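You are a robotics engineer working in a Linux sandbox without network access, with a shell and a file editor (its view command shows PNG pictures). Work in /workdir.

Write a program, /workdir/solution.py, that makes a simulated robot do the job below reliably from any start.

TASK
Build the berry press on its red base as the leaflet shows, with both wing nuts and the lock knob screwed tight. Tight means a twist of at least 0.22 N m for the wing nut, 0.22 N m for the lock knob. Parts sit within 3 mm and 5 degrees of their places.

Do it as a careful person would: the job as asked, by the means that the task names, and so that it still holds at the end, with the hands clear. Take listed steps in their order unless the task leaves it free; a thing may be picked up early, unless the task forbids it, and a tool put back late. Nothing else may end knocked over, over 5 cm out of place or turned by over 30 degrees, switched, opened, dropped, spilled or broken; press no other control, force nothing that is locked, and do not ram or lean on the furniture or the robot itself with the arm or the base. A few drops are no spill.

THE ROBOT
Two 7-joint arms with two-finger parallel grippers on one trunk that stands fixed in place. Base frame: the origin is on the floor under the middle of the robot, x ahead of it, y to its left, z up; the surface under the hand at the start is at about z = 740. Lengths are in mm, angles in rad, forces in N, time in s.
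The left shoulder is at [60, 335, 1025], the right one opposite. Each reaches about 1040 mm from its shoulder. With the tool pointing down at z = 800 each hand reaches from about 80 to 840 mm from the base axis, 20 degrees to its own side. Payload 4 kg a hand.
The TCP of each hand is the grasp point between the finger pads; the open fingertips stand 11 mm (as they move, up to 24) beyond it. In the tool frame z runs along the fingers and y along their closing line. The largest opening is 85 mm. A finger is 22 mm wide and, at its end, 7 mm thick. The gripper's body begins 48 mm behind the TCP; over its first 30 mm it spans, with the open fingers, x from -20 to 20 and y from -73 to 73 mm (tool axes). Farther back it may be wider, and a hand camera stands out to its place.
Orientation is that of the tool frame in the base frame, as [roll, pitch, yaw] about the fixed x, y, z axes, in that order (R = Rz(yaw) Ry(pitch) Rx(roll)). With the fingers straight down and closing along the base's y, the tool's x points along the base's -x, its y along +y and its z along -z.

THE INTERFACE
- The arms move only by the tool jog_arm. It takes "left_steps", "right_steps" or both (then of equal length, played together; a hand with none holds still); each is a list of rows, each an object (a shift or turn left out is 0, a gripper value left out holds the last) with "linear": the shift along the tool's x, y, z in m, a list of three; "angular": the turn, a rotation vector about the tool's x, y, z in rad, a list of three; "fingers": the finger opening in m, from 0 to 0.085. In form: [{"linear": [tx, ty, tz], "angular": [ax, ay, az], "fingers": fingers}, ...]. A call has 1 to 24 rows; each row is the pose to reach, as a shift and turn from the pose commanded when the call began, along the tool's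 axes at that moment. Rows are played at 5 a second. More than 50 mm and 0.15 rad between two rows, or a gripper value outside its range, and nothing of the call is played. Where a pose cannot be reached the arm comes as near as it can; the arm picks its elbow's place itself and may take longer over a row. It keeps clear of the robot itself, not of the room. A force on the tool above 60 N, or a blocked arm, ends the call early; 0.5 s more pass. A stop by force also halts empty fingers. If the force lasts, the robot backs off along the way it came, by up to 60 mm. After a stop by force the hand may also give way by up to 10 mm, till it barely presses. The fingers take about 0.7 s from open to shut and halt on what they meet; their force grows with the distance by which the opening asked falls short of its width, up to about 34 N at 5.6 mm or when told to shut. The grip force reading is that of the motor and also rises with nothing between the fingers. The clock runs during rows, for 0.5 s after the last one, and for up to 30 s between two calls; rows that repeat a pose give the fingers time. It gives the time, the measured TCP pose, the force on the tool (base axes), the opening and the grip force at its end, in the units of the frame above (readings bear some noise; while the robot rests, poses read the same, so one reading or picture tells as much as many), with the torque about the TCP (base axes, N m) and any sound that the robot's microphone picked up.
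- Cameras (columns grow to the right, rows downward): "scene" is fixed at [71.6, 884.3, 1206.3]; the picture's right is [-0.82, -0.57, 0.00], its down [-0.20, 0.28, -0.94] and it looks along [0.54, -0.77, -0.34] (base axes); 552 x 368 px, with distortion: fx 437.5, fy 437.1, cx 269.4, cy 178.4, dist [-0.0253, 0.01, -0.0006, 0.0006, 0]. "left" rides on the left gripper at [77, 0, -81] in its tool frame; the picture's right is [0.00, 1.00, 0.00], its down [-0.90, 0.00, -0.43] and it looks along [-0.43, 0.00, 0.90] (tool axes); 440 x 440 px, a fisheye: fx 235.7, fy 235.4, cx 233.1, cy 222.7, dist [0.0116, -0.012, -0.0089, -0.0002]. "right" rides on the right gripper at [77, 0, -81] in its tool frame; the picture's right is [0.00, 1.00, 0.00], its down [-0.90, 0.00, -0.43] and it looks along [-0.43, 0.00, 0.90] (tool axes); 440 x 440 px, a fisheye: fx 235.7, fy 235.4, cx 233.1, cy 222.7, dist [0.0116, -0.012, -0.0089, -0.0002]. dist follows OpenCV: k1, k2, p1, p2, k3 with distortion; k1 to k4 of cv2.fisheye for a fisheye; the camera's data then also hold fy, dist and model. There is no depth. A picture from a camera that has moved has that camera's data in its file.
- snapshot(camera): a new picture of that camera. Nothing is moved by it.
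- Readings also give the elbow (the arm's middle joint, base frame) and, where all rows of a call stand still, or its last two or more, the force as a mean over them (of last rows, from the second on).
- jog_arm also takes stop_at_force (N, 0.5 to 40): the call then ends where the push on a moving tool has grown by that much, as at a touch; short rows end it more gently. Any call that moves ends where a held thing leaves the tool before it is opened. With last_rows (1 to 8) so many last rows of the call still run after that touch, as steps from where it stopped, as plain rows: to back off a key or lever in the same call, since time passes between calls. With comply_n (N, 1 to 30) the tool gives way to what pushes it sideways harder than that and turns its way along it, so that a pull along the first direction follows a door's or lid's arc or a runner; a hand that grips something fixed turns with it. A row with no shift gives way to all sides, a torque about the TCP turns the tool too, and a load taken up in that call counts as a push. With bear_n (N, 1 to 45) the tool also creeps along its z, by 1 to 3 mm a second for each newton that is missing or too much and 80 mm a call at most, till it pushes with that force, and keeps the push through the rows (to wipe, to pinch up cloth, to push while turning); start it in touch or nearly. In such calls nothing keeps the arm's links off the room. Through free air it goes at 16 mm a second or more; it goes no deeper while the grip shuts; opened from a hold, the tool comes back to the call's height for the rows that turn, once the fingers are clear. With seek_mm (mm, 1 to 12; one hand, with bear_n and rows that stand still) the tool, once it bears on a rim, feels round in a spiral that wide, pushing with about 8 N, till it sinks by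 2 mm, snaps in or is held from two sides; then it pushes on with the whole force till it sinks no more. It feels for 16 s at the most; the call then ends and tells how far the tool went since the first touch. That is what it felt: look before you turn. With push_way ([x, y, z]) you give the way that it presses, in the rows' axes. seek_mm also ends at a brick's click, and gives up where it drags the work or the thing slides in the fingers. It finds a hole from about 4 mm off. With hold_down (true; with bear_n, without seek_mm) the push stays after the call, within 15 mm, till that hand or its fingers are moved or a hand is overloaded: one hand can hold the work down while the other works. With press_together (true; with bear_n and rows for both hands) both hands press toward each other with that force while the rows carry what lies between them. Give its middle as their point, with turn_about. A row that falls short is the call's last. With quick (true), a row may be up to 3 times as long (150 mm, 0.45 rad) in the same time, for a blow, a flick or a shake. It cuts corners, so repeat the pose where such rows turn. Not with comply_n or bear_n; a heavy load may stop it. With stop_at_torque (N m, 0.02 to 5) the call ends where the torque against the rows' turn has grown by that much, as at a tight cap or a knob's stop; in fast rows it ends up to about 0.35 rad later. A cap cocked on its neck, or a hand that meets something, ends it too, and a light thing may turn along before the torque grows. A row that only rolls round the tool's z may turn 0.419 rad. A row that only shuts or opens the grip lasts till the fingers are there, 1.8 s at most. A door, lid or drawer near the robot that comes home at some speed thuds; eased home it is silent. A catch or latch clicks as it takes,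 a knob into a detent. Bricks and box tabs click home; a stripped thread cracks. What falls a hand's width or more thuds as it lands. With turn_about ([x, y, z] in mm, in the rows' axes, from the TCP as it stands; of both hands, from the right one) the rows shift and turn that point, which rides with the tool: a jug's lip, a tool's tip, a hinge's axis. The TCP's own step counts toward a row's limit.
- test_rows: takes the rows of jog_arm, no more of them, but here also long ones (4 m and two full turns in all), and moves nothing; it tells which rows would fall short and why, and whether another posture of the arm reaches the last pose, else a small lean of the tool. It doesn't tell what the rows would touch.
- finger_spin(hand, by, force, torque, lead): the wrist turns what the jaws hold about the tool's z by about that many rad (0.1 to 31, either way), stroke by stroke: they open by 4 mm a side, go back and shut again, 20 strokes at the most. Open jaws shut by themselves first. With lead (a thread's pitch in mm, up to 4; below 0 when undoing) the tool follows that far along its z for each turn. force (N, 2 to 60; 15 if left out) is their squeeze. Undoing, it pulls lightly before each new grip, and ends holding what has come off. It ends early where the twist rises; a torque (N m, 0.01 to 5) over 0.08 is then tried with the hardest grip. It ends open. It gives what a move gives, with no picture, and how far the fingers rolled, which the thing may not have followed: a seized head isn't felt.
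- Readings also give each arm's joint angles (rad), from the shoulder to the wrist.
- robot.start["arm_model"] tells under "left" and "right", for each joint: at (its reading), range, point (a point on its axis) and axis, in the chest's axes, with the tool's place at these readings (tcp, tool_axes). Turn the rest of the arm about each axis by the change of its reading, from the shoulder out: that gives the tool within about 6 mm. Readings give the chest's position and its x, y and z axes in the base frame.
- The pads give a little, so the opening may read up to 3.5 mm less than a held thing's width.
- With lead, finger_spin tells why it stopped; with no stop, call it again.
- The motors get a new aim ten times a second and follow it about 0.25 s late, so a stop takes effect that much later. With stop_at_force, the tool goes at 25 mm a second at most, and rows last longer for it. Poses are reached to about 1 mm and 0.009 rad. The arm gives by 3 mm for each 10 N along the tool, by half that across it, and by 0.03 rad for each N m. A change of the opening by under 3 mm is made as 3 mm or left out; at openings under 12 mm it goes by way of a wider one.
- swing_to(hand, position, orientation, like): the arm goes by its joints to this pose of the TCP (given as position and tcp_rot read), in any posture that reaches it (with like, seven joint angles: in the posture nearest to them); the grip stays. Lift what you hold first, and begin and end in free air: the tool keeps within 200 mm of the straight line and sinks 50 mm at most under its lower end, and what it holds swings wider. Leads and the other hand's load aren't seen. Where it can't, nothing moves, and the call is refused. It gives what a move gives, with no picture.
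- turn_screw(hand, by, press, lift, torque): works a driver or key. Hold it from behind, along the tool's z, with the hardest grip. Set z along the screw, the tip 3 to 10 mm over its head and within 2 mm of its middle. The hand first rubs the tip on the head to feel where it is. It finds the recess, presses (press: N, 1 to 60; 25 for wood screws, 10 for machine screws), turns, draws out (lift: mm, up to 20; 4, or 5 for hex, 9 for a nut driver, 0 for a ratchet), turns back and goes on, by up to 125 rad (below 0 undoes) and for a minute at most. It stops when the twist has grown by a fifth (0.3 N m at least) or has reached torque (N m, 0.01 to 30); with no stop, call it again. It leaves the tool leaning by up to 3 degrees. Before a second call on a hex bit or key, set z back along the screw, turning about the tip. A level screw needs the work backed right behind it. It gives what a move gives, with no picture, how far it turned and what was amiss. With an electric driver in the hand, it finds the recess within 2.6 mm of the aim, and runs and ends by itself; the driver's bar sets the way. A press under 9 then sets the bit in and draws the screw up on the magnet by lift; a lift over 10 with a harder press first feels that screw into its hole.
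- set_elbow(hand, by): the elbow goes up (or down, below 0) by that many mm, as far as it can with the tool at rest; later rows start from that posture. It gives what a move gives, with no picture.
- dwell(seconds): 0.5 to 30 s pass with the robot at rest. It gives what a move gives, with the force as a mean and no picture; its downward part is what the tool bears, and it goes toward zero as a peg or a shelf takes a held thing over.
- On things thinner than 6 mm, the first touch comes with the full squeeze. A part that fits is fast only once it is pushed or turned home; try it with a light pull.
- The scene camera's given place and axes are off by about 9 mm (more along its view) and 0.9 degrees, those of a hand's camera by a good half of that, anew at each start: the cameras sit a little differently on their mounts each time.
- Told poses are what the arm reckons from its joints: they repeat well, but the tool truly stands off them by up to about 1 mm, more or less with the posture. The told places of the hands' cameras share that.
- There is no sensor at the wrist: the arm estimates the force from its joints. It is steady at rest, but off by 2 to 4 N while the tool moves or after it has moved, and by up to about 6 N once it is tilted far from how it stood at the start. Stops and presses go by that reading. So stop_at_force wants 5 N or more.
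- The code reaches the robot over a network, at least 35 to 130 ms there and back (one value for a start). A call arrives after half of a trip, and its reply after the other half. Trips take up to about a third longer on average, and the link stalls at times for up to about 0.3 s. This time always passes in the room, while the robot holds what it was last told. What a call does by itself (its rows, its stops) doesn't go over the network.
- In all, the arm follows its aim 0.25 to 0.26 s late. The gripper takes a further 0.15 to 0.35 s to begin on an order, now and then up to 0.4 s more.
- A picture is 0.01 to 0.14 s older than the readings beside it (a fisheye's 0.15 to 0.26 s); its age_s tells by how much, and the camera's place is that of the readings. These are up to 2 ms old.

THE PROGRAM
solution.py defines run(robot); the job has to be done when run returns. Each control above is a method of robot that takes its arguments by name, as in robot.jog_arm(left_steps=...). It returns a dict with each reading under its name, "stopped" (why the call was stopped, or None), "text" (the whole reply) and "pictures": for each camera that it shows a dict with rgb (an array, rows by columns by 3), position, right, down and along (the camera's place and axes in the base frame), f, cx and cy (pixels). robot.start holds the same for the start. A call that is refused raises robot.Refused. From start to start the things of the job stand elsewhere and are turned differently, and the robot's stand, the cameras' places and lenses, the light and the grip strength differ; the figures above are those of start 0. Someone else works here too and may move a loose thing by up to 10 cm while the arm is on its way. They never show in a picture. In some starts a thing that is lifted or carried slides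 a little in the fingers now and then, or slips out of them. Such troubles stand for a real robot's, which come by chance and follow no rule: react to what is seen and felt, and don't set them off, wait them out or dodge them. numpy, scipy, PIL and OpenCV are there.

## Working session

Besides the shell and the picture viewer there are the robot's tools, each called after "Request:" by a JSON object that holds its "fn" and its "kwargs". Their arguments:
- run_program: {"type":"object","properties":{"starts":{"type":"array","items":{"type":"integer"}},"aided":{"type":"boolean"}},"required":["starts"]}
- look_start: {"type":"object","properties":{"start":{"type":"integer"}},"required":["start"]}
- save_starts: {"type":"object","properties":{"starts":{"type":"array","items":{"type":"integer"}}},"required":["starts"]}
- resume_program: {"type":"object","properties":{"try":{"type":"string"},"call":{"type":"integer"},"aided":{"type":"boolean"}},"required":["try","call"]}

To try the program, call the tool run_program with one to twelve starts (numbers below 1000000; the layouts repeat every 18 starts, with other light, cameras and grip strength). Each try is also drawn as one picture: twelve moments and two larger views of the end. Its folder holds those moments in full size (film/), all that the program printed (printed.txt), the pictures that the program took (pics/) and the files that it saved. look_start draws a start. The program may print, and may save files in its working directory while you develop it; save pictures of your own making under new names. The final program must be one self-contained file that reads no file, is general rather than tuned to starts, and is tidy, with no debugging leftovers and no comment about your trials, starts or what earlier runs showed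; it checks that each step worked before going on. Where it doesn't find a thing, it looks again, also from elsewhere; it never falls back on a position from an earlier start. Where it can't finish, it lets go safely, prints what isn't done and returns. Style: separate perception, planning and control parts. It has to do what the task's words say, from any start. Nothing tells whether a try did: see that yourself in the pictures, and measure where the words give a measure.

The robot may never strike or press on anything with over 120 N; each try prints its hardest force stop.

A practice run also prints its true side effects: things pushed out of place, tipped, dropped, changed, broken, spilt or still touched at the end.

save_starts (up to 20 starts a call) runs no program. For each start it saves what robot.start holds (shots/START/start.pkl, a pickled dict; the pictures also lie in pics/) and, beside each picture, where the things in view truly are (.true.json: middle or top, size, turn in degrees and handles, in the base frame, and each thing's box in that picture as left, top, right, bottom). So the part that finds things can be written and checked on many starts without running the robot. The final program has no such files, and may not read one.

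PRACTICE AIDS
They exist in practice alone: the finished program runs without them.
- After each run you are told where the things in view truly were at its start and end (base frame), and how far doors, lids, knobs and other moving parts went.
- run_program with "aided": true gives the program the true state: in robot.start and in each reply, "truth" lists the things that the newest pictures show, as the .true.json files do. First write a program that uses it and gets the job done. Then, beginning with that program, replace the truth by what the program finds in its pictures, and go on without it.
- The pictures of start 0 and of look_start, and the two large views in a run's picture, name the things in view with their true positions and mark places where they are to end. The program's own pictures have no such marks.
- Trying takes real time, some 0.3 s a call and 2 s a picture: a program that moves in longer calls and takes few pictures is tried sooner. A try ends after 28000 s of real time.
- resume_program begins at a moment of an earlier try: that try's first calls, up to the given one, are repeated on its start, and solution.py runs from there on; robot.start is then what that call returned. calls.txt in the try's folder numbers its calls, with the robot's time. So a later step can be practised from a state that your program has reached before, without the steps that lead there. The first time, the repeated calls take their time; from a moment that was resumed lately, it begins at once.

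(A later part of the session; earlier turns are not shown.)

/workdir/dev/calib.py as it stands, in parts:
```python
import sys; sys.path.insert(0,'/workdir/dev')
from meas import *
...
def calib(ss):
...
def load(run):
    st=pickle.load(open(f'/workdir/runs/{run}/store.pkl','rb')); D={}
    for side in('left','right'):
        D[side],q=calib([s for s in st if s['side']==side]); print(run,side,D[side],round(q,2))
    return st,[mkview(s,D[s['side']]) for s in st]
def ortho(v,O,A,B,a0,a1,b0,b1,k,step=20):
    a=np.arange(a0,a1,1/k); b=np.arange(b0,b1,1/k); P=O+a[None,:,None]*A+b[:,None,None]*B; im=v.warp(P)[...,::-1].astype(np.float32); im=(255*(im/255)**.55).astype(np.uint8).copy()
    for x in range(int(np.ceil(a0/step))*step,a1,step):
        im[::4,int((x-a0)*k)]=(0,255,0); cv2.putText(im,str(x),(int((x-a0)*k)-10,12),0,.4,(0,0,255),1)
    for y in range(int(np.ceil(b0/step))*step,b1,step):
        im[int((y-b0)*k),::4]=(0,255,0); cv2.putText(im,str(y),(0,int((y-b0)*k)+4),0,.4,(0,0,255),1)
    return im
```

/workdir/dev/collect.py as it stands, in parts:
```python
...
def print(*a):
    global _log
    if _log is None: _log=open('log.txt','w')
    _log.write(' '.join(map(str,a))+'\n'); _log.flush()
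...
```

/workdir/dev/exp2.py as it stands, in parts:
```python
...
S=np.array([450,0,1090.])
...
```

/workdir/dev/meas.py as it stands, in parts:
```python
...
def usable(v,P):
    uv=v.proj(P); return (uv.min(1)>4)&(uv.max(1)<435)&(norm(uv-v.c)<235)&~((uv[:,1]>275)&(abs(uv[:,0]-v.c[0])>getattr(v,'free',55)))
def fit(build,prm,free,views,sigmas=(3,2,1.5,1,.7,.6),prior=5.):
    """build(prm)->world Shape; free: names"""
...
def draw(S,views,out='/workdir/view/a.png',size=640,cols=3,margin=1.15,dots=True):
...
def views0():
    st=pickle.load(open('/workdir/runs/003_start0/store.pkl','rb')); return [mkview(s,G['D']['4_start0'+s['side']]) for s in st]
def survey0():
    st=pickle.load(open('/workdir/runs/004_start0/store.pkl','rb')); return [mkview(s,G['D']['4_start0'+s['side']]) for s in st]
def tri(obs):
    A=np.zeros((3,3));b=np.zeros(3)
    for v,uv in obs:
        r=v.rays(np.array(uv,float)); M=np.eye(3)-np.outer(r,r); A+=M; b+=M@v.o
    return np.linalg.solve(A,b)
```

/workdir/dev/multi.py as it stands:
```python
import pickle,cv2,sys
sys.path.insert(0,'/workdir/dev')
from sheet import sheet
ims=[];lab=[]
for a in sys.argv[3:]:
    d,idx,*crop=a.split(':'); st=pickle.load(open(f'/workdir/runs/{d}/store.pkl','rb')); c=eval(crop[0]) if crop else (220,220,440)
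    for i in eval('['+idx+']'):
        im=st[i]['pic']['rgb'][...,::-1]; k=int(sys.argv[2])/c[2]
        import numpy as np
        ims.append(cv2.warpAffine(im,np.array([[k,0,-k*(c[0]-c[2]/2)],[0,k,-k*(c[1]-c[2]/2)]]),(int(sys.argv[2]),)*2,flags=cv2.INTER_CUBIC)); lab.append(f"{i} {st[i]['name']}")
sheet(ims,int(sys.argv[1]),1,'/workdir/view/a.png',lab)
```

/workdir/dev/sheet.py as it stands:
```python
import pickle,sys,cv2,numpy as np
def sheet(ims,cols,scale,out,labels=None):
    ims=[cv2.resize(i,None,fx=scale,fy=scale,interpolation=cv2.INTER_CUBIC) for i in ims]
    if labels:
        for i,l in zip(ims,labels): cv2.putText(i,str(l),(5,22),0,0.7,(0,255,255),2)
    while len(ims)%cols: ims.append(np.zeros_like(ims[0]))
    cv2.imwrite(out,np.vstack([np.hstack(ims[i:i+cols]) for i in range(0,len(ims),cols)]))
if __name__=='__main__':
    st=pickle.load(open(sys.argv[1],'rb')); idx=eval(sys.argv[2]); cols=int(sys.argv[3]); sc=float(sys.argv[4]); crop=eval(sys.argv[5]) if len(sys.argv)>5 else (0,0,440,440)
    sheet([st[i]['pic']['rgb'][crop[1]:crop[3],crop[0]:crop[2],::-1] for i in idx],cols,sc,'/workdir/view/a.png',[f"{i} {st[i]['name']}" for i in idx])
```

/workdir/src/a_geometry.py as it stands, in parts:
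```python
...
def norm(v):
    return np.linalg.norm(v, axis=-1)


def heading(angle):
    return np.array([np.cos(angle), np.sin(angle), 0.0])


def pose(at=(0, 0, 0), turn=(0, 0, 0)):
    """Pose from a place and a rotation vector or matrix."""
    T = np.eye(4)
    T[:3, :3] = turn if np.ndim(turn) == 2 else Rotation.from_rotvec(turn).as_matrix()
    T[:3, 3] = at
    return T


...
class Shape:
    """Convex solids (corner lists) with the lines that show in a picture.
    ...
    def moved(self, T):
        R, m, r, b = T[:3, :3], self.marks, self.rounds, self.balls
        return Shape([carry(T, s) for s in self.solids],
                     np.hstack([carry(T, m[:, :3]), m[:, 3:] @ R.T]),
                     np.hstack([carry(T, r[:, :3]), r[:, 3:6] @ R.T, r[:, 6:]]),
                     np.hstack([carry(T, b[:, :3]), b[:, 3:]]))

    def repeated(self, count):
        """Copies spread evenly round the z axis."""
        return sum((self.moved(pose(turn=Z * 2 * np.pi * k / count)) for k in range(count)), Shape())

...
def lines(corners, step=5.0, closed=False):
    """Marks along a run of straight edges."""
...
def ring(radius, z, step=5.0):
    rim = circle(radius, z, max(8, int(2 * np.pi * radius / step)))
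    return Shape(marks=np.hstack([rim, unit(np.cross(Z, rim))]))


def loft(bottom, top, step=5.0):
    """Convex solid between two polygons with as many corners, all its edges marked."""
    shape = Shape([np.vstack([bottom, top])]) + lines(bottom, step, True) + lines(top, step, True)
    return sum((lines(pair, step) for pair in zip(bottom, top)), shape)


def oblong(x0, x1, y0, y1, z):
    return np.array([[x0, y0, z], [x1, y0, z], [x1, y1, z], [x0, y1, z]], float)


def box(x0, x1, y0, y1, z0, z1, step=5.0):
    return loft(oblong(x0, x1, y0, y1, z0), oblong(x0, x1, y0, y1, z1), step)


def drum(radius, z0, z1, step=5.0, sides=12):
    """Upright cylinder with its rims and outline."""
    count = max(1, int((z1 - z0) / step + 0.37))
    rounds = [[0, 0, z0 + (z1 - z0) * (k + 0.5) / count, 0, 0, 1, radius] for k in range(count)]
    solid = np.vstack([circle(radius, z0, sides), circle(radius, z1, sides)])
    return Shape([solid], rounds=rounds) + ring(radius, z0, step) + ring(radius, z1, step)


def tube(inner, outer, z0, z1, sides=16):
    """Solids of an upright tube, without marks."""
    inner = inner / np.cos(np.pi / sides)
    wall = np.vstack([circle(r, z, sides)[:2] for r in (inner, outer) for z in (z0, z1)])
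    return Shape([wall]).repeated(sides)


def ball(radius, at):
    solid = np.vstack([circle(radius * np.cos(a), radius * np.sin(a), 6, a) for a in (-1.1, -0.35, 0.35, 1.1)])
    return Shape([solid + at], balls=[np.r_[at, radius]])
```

```bash
cd /workdir
cat > dev/m2.py <<'E'
import sys; sys.path.insert(0,'/workdir/dev')
from calib import *
V=views0(); SV=survey0(); ims=[]
def near(c,r=330): return [v for v in V+SV if norm(v.o-c)<r and usable(v,np.array([c],float))[0]]
def show(S,vs):
    draw(S,vs,size=480,cols=len(vs)); ims.append(cv2.imread('/workdir/view/a.png'))
def P(p): return type('g',(),p)
def at(g,z=740): return pose([g.x,g.y,z],Z*getattr(g,'yaw',0)/100)
def hoop(p):
    g=P(p); return (ring(g.ro,g.h)+ring(g.ri,g.h)+ring(g.ri,g.f)+ring(g.rb,0)+tube(g.ri,g.ro,g.f,g.h,24)+tube(g.ro-2,g.ro,0,g.h,24)).moved(at(g))
p=dict(x=514,y=274,ro=72,ri=52,h=23,f=19,rb=72.5); p=fit(hoop,p,list(p),near([514,274,750],400)); show(hoop(p),[V[5]])
def sleeve(p):
    g=P(p); d=drum(g.ro,0,g.h); return (Shape(marks=d.marks,rounds=d.rounds)+ring(g.ri,g.h)+tube(g.ri,g.ro,0,g.h,24)).moved(at(g))
p=dict(x=767,y=-182,ro=46.5,ri=44,h=125); p=fit(sleeve,p,list(p),near([767,-182,800],400)); show(sleeve(p),[V[17]])
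def plunger(p):
    g=P(p); return (drum(g.r,0,g.t,sides=24)+drum(g.s,g.t+6,g.c).moved(pose())+drum(g.cr,g.c,g.h,2)).moved(at(g))
p=dict(x=833,y=-309,r=42,t=14,s=15,c=125,cr=16,h=128); p=fit(plunger,p,list(p),near([833,-309,800],400)); show(plunger(p),[V[16]])
def knob(p):
    g=P(p); return (drum(g.n,0,g.a,2)+drum(g.r,g.b,g.c,2)+ring(g.t,g.h,3)).moved(at(g))
p=dict(x=489.6,y=409,n=8,a=10,r=15.5,b=14,c=23,t=10,h=28); p=fit(knob,p,['x','y','n','r','b','c'],near([489,409,750],400)); show(knob(p),[V[7]])
def handle(p):
    g=P(p); rod=drum(g.r,g.a,g.L-g.b,4).moved(pose([0,0,g.h/2],Y*np.pi/2)); rod.marks=rod.marks[:0]
    return (box(-g.a,g.a,-g.w,g.w,0,g.h,3)+lines(oblong(-g.q,g.q,-g.q,g.q,g.h),2,True)+(rod+ball(g.b,[g.L,0,g.h/2])).repeated(2)).moved(at(g))
p=dict(x=698.2,y=-291.3,yaw=-82.6*1.745,a=11.5,w=11.5,h=19,q=5.5,r=4,L=58,b=9.5); p=fit(handle,p,list(p),[V[i] for i in(12,13,14,17)]); show(handle(p),[V[12]])
def rack(p):
    g=P(p); S=box(-g.L,g.L,-g.W,g.W,0,g.t)
    for i in range(4):
        for j in(-1,1): S=S+(box(-g.a,g.a,-g.b,g.b,g.t,g.h)+lines(oblong(-g.ia,g.ia,-g.ib,g.ib,g.h),4,True)).moved(pose([(i-1.5)*g.dx,j*g.dy,0]))
    return S.moved(at(g))
p=dict(x=704,y=291,yaw=157,L=82,W=62,t=6,a=11,b=23,h=36,ia=7,ib=19,dx=40,dy=28); vs=near([704,291,760],380)
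for h in(28,34,40): q=fit(rack,{**p,'h':h},['x','y','yaw','h','dx','dy'],vs,(4,3,2,1.5,1))
p=fit(rack,q,list(p),vs); show(rack(p),[V[6]])
def rest(p):
    g=P(p); return (box(-g.L,g.L,-g.W,g.W,0,g.t)+box(g.a,g.L,-g.W,g.W,g.t,g.h).repeated(2)).moved(at(g))
p=dict(x=481,y=-274,yaw=-92*1.745,L=77,W=23,t=8,a=55,h=26); p=fit(rest,p,list(p),near([481,-274,760],400),(4,3,2,1.5,1,.7)); show(rest(p),[V[10]])
def stave(p):
    g=P(p); L=57.5; S=Shape()
    lv=[oblong(-6+g.a0,6-g.a0,-18+g.b0,18-g.b0,-L),oblong(-6,6,-18,18,-L+g.c0),oblong(-6,6,-18,18,L-g.c1),oblong(-6+g.a1,6-g.a1,-18+g.b1,18-g.b1,L)]
    for a,b in zip(lv,lv[1:]): S=S+loft(a,b,2.5 if a[0,2]!=lv[1][0,2] else 5)
    return S.moved(pose([g.x,g.y,746],Z*g.yaw/100)@pose(turn=Y*np.pi/2))
p=dict(x=458,y=90,yaw=-27.8*1.745,a0=2,b0=2,c0=5,a1=2,b1=2,c1=5); p=fit(stave,p,list(p),near([458,90,750],380)); show(stave(p),[V[9]])
cv2.imwrite('/workdir/view/a.png',np.vstack([np.hstack(ims[:4]),np.hstack(ims[4:])]))
E
python3 dev/m2.py; cp view/a.png view/b.png; python3 dev/multi.py 4 480 007_start18:3,4,5,6:225,200,240 007_start36:3,4:225,200,240 008_start288:6,7:225,220,300
```

```text
support 0.85 n 1174 x=513.6(0.0) y=274.7(0.0) ro=71.5(0.0) ri=54.5(0.0) h=22.9(0.1) f=22.8(0.1) rb=72.3(0.1)
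support 0.47 n 1946 x=767.2(0.0) y=-182.1(0.0) ro=43.0(0.0) ri=42.9(0.0) h=124.2(0.1)
support 0.54 n 1064 x=832.5(0.0) y=-309.2(0.0) r=41.3(0.1) t=15.1(0.1) s=15.3(0.0) c=126.6(0.1) cr=15.8(0.0) h=126.6(0.1)
support 0.67 n 630 x=488.9(0.0) y=409.3(0.0) n=7.8(0.1) r=13.8(0.0) b=12.9(0.1) c=24.8(0.1)
support 0.57 n 470 x=698.1(0.0) y=-291.3(0.0) yaw=-144.3(0.1) a=11.4(0.1) w=11.3(0.1) h=18.0(0.1) q=5.2(0.1) r=2.8(0.1) L=58.0(0.1) b=8.8(0.1)
support 0.77 n 5734 x=705.0(0.0) y=290.8(0.0) yaw=157.1(0.0) h=31.8(0.1) dx=41.7(0.0) dy=34.0(0.0)
support 0.77 n 5730 x=705.0(0.0) y=290.8(0.0) yaw=157.1(0.0) h=31.8(0.1) dx=41.6(0.0) dy=34.0(0.0)
support 0.77 n 5731 x=705.0(0.0) y=290.8(0.0) yaw=157.1(0.0) h=31.8(0.1) dx=41.7(0.0) dy=34.0(0.0)
support 0.75 n 5989 x=704.6(0.0) y=290.7(0.0) yaw=157.1(0.0) L=81.4(0.1) W=61.7(0.0) t=9.6(0.1) a=12.5(0.0) b=24.4(0.0) h=31.6(0.0) ia=7.3(0.0) ib=19.3(0.0) dx=41.9(0.0) dy=33.9(0.0)
support 0.59 n 1041 x=475.1(0.0) y=-270.0(0.1) yaw=-157.3(0.1) L=81.3(0.1) W=23.7(0.0) t=5.3(0.2) a=59.2(0.1) h=25.2(0.2)
support 0.55 n 610 x=457.7(0.1) y=90.1(0.0) yaw=-49.4(0.1) a0=2.3(0.3) b0=2.4(0.2) c0=1.6(0.1) a1=7.0(1.1) b1=7.6(0.6) c1=3.3(0.1)
```

View /workdir/view/b.png

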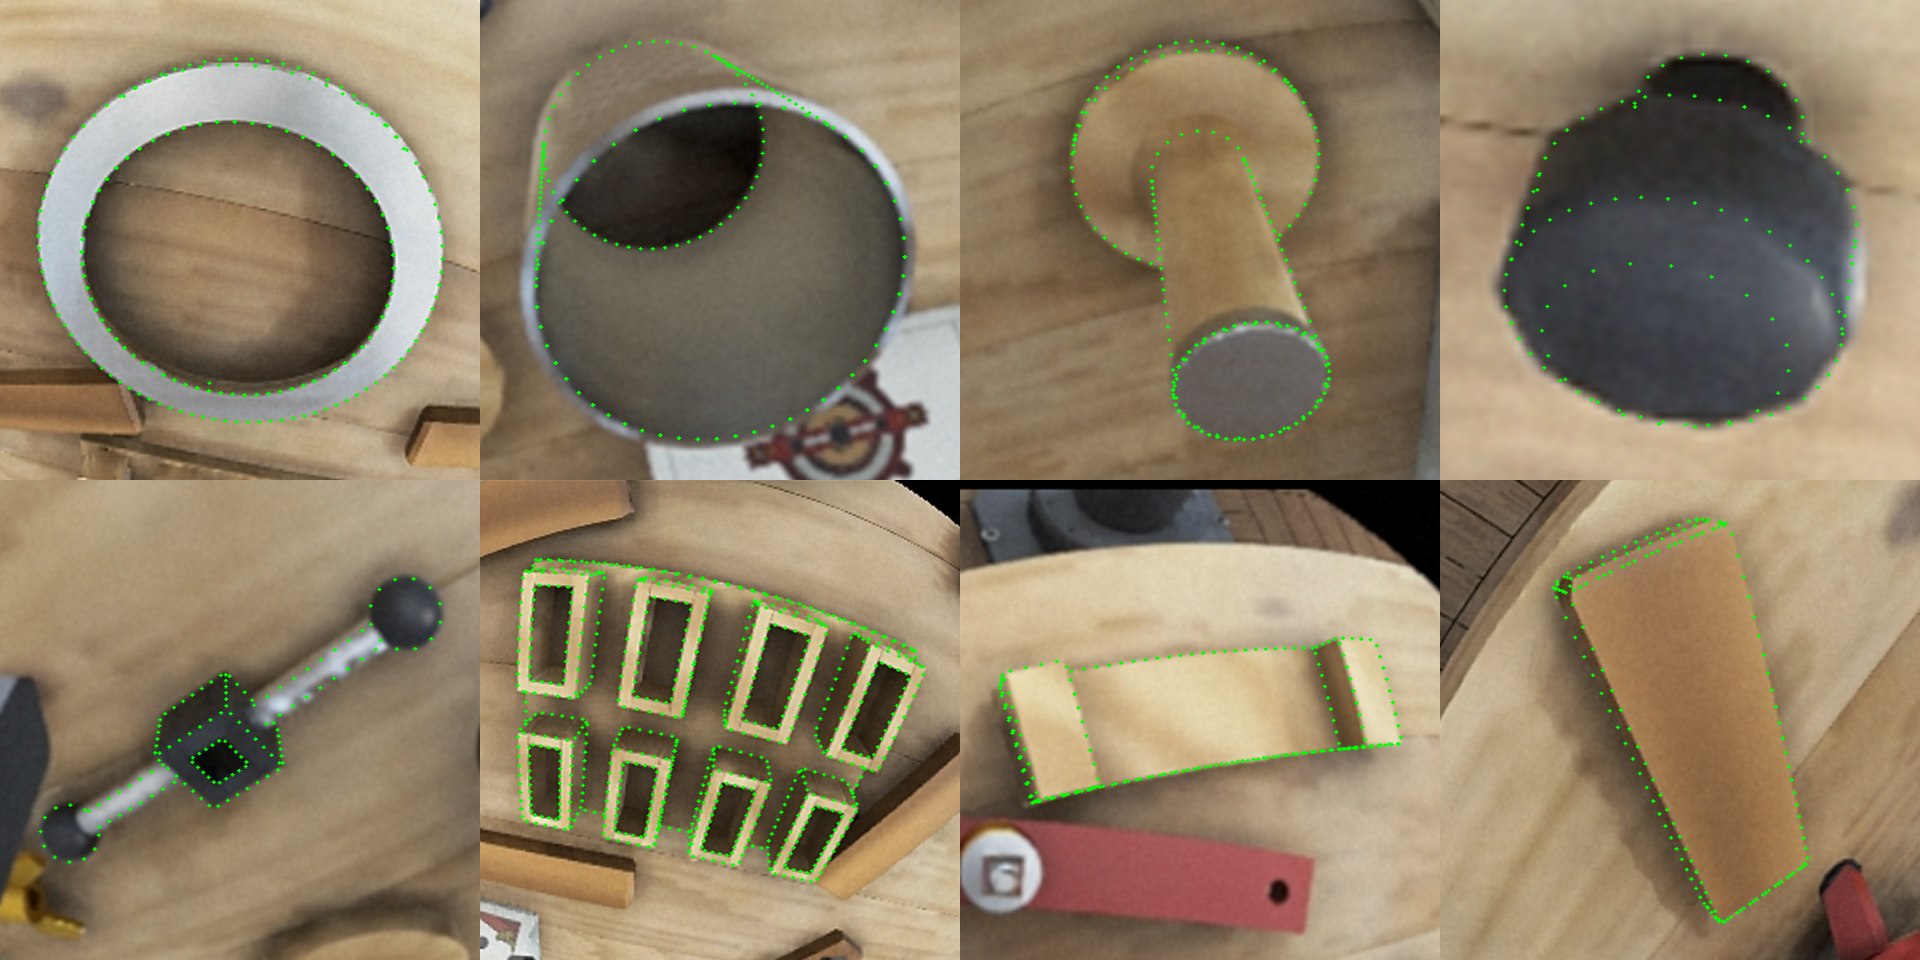

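View /workdir/view/a.png

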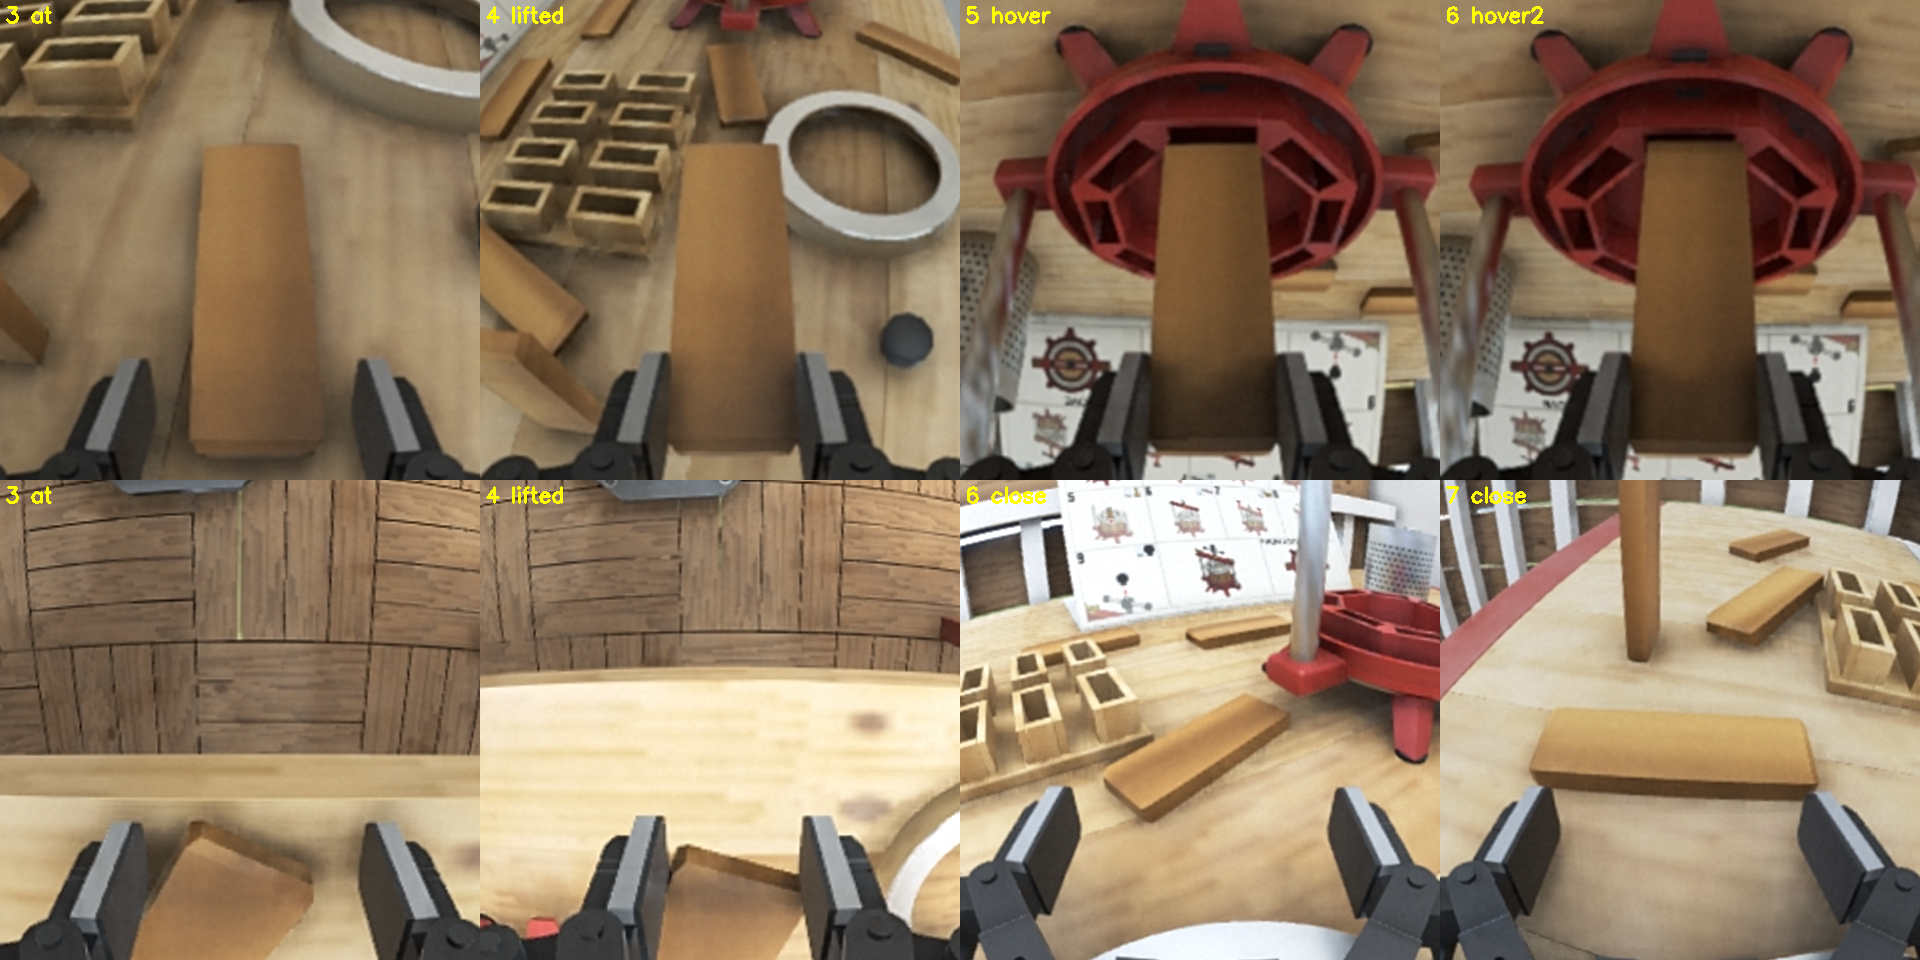

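```bash
cd /workdir; cat > dev/m3.py <<'E'
import sys; sys.path.insert(0,'/workdir/dev')
from calib import *
V=views0(); SV=survey0()
def P(p): return type('g',(),p)
def nut(p):
    g=P(p); w=[[g.x0,g.z0],[g.x1,g.z1],[g.x2,g.z2],[g.x3,g.z3],[g.x4,g.z4]]
    S=drum(g.r,0,g.h,2,16)+ring(g.hr,0,2)+ring(g.hr,g.h,2)+loft(*[[[x,y,z] for x,z in w] for y in(-g.t,g.t)],2).repeated(2)
    return S.moved(pose([g.x,g.y,g.z],Z*g.yaw/20)@pose(turn=Y*np.pi/2)@pose([0,0,-12.5],Z*(np.pi/2+g.roll/20)))
p=dict(x=725,y=-383,z=749,yaw=np.radians(70)*20,roll=0,r=9.3,h=12,hr=4,t=1.5,x0=8,z0=2,x1=20,z1=12,x2=22,z2=20,x3=17,z3=25,x4=8,z4=12)
st,W=load('007_start72'); st2,W2=load('008_start234'); st3,W3=load('007_start144')
vs=[V[14],V[16],V[12],W[2],W[3],W2[9],W3[9]]
for v in vs: v.free=200
ims=[ortho(v,np.array([725,-383,749.5])-heading(np.radians(70))*12.5,heading(np.radians(160)),heading(np.radians(70)),-30,30,-10,35,10,5) for v in(V[14],W[3],W2[9])]
p=fit(nut,p,['x','y','yaw','roll'],vs,(4,3,2,1.5)); p=fit(nut,p,list(p),vs,(3,2,2,1.5,1,1))
draw(nut(p),[vs[0],vs[4],vs[6]],size=600); cv2.imwrite('/workdir/view/a.png',np.vstack([np.hstack(ims),cv2.imread('/workdir/view/a.png')]))
st,W=load('007_start0')
f=lambda i,x,y,n:(W[i],((x-(n%3)*682)/1.75+40-.2,(y-(n//3)*542)/1.75+20-.2))
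print('leaf TL',tri([f(2,226,268,0),f(4,742,278,1),f(3,220,700,3)]),'TR',tri([f(4,1331,289,1),f(6,1854,275,2),f(7,1860,578,5)]),'BR',tri([f(5,1318,1044,4),f(7,1836,1064,5)]))
def table(p):
    g=P(p); return (lines(oblong(-g.W,g.W,-g.L,g.L,0),15,True)+lines([[-g.W,g.s,0],[g.W,g.s,0]],15).repeated(2)).moved(pose([g.x,g.y,740],Z*g.yaw/600))
p=dict(x=745,y=20,yaw=0,W=350,L=600,s=555); p=fit(table,p,['x','y','yaw'],SV,(6,4,3,2),30); p=fit(table,p,list(p),SV,(2,1.5,1),30)
E
python3 dev/m3.py
```

```text
007_start72 left [-2.85  1.99 11.65  0.27 -0.93  0.84] 0.68
007_start72 right [-3.61  4.38 11.88 -4.43 -0.78 -3.04] 0.78
008_start234 left [-5.    4.64 -7.07  0.64  0.88 -0.71] 0.89
008_start234 right [ 0.69  4.8   6.19  1.63 -2.64 -0.73] 0.84
007_start144 left [-4.85  0.13 -1.76 -0.34  0.63 -2.14] 0.89
007_start144 right [ 1.07  4.14  5.24  0.37  1.25 -1.95] 0.77
support 0.65 n 788 x=725.0(0.1) y=-383.2(0.1) yaw=24.3(0.1) roll=-0.5(0.1)
support 0.55 n 850 x=725.0(0.0) y=-383.3(0.1) z=750.2(0.1) yaw=24.6(0.1) roll=0.1(0.1) r=9.0(0.1) h=12.8(0.1) hr=4.8(0.1) t=1.7(0.1) x0=9.4(0.1) z0=3.4(0.2) x1=18.5(0.1) z1=8.1(0.2) x2=21.6(0.1) z2=20.7(0.2) x3=16.8(0.1) z3=24.2(0.1) x4=8.4(0.2) z4=12.9(0.2)
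007_start0 left [-1.1  -6.18  0.48  1.88 -1.55 -0.8 ] 0.92
007_start0 right [-2.14  1.67  7.83  0.06  1.67  0.12] 0.77
leaf TL [1032.05  202.02 1003.91] TR [1018.86 -218.86 1004.71] BR [ 861.48 -209.3   758.67]
support 0.89 n 1826 x=744.5(0.2) y=22.5(0.2) yaw=-0.0(0.3)
support 0.79 n 1815 x=744.2(0.1) y=20.7(0.1) yaw=-0.3(0.2) W=349.9(0.1) L=608.9(0.2) s=559.8(0.1)
```

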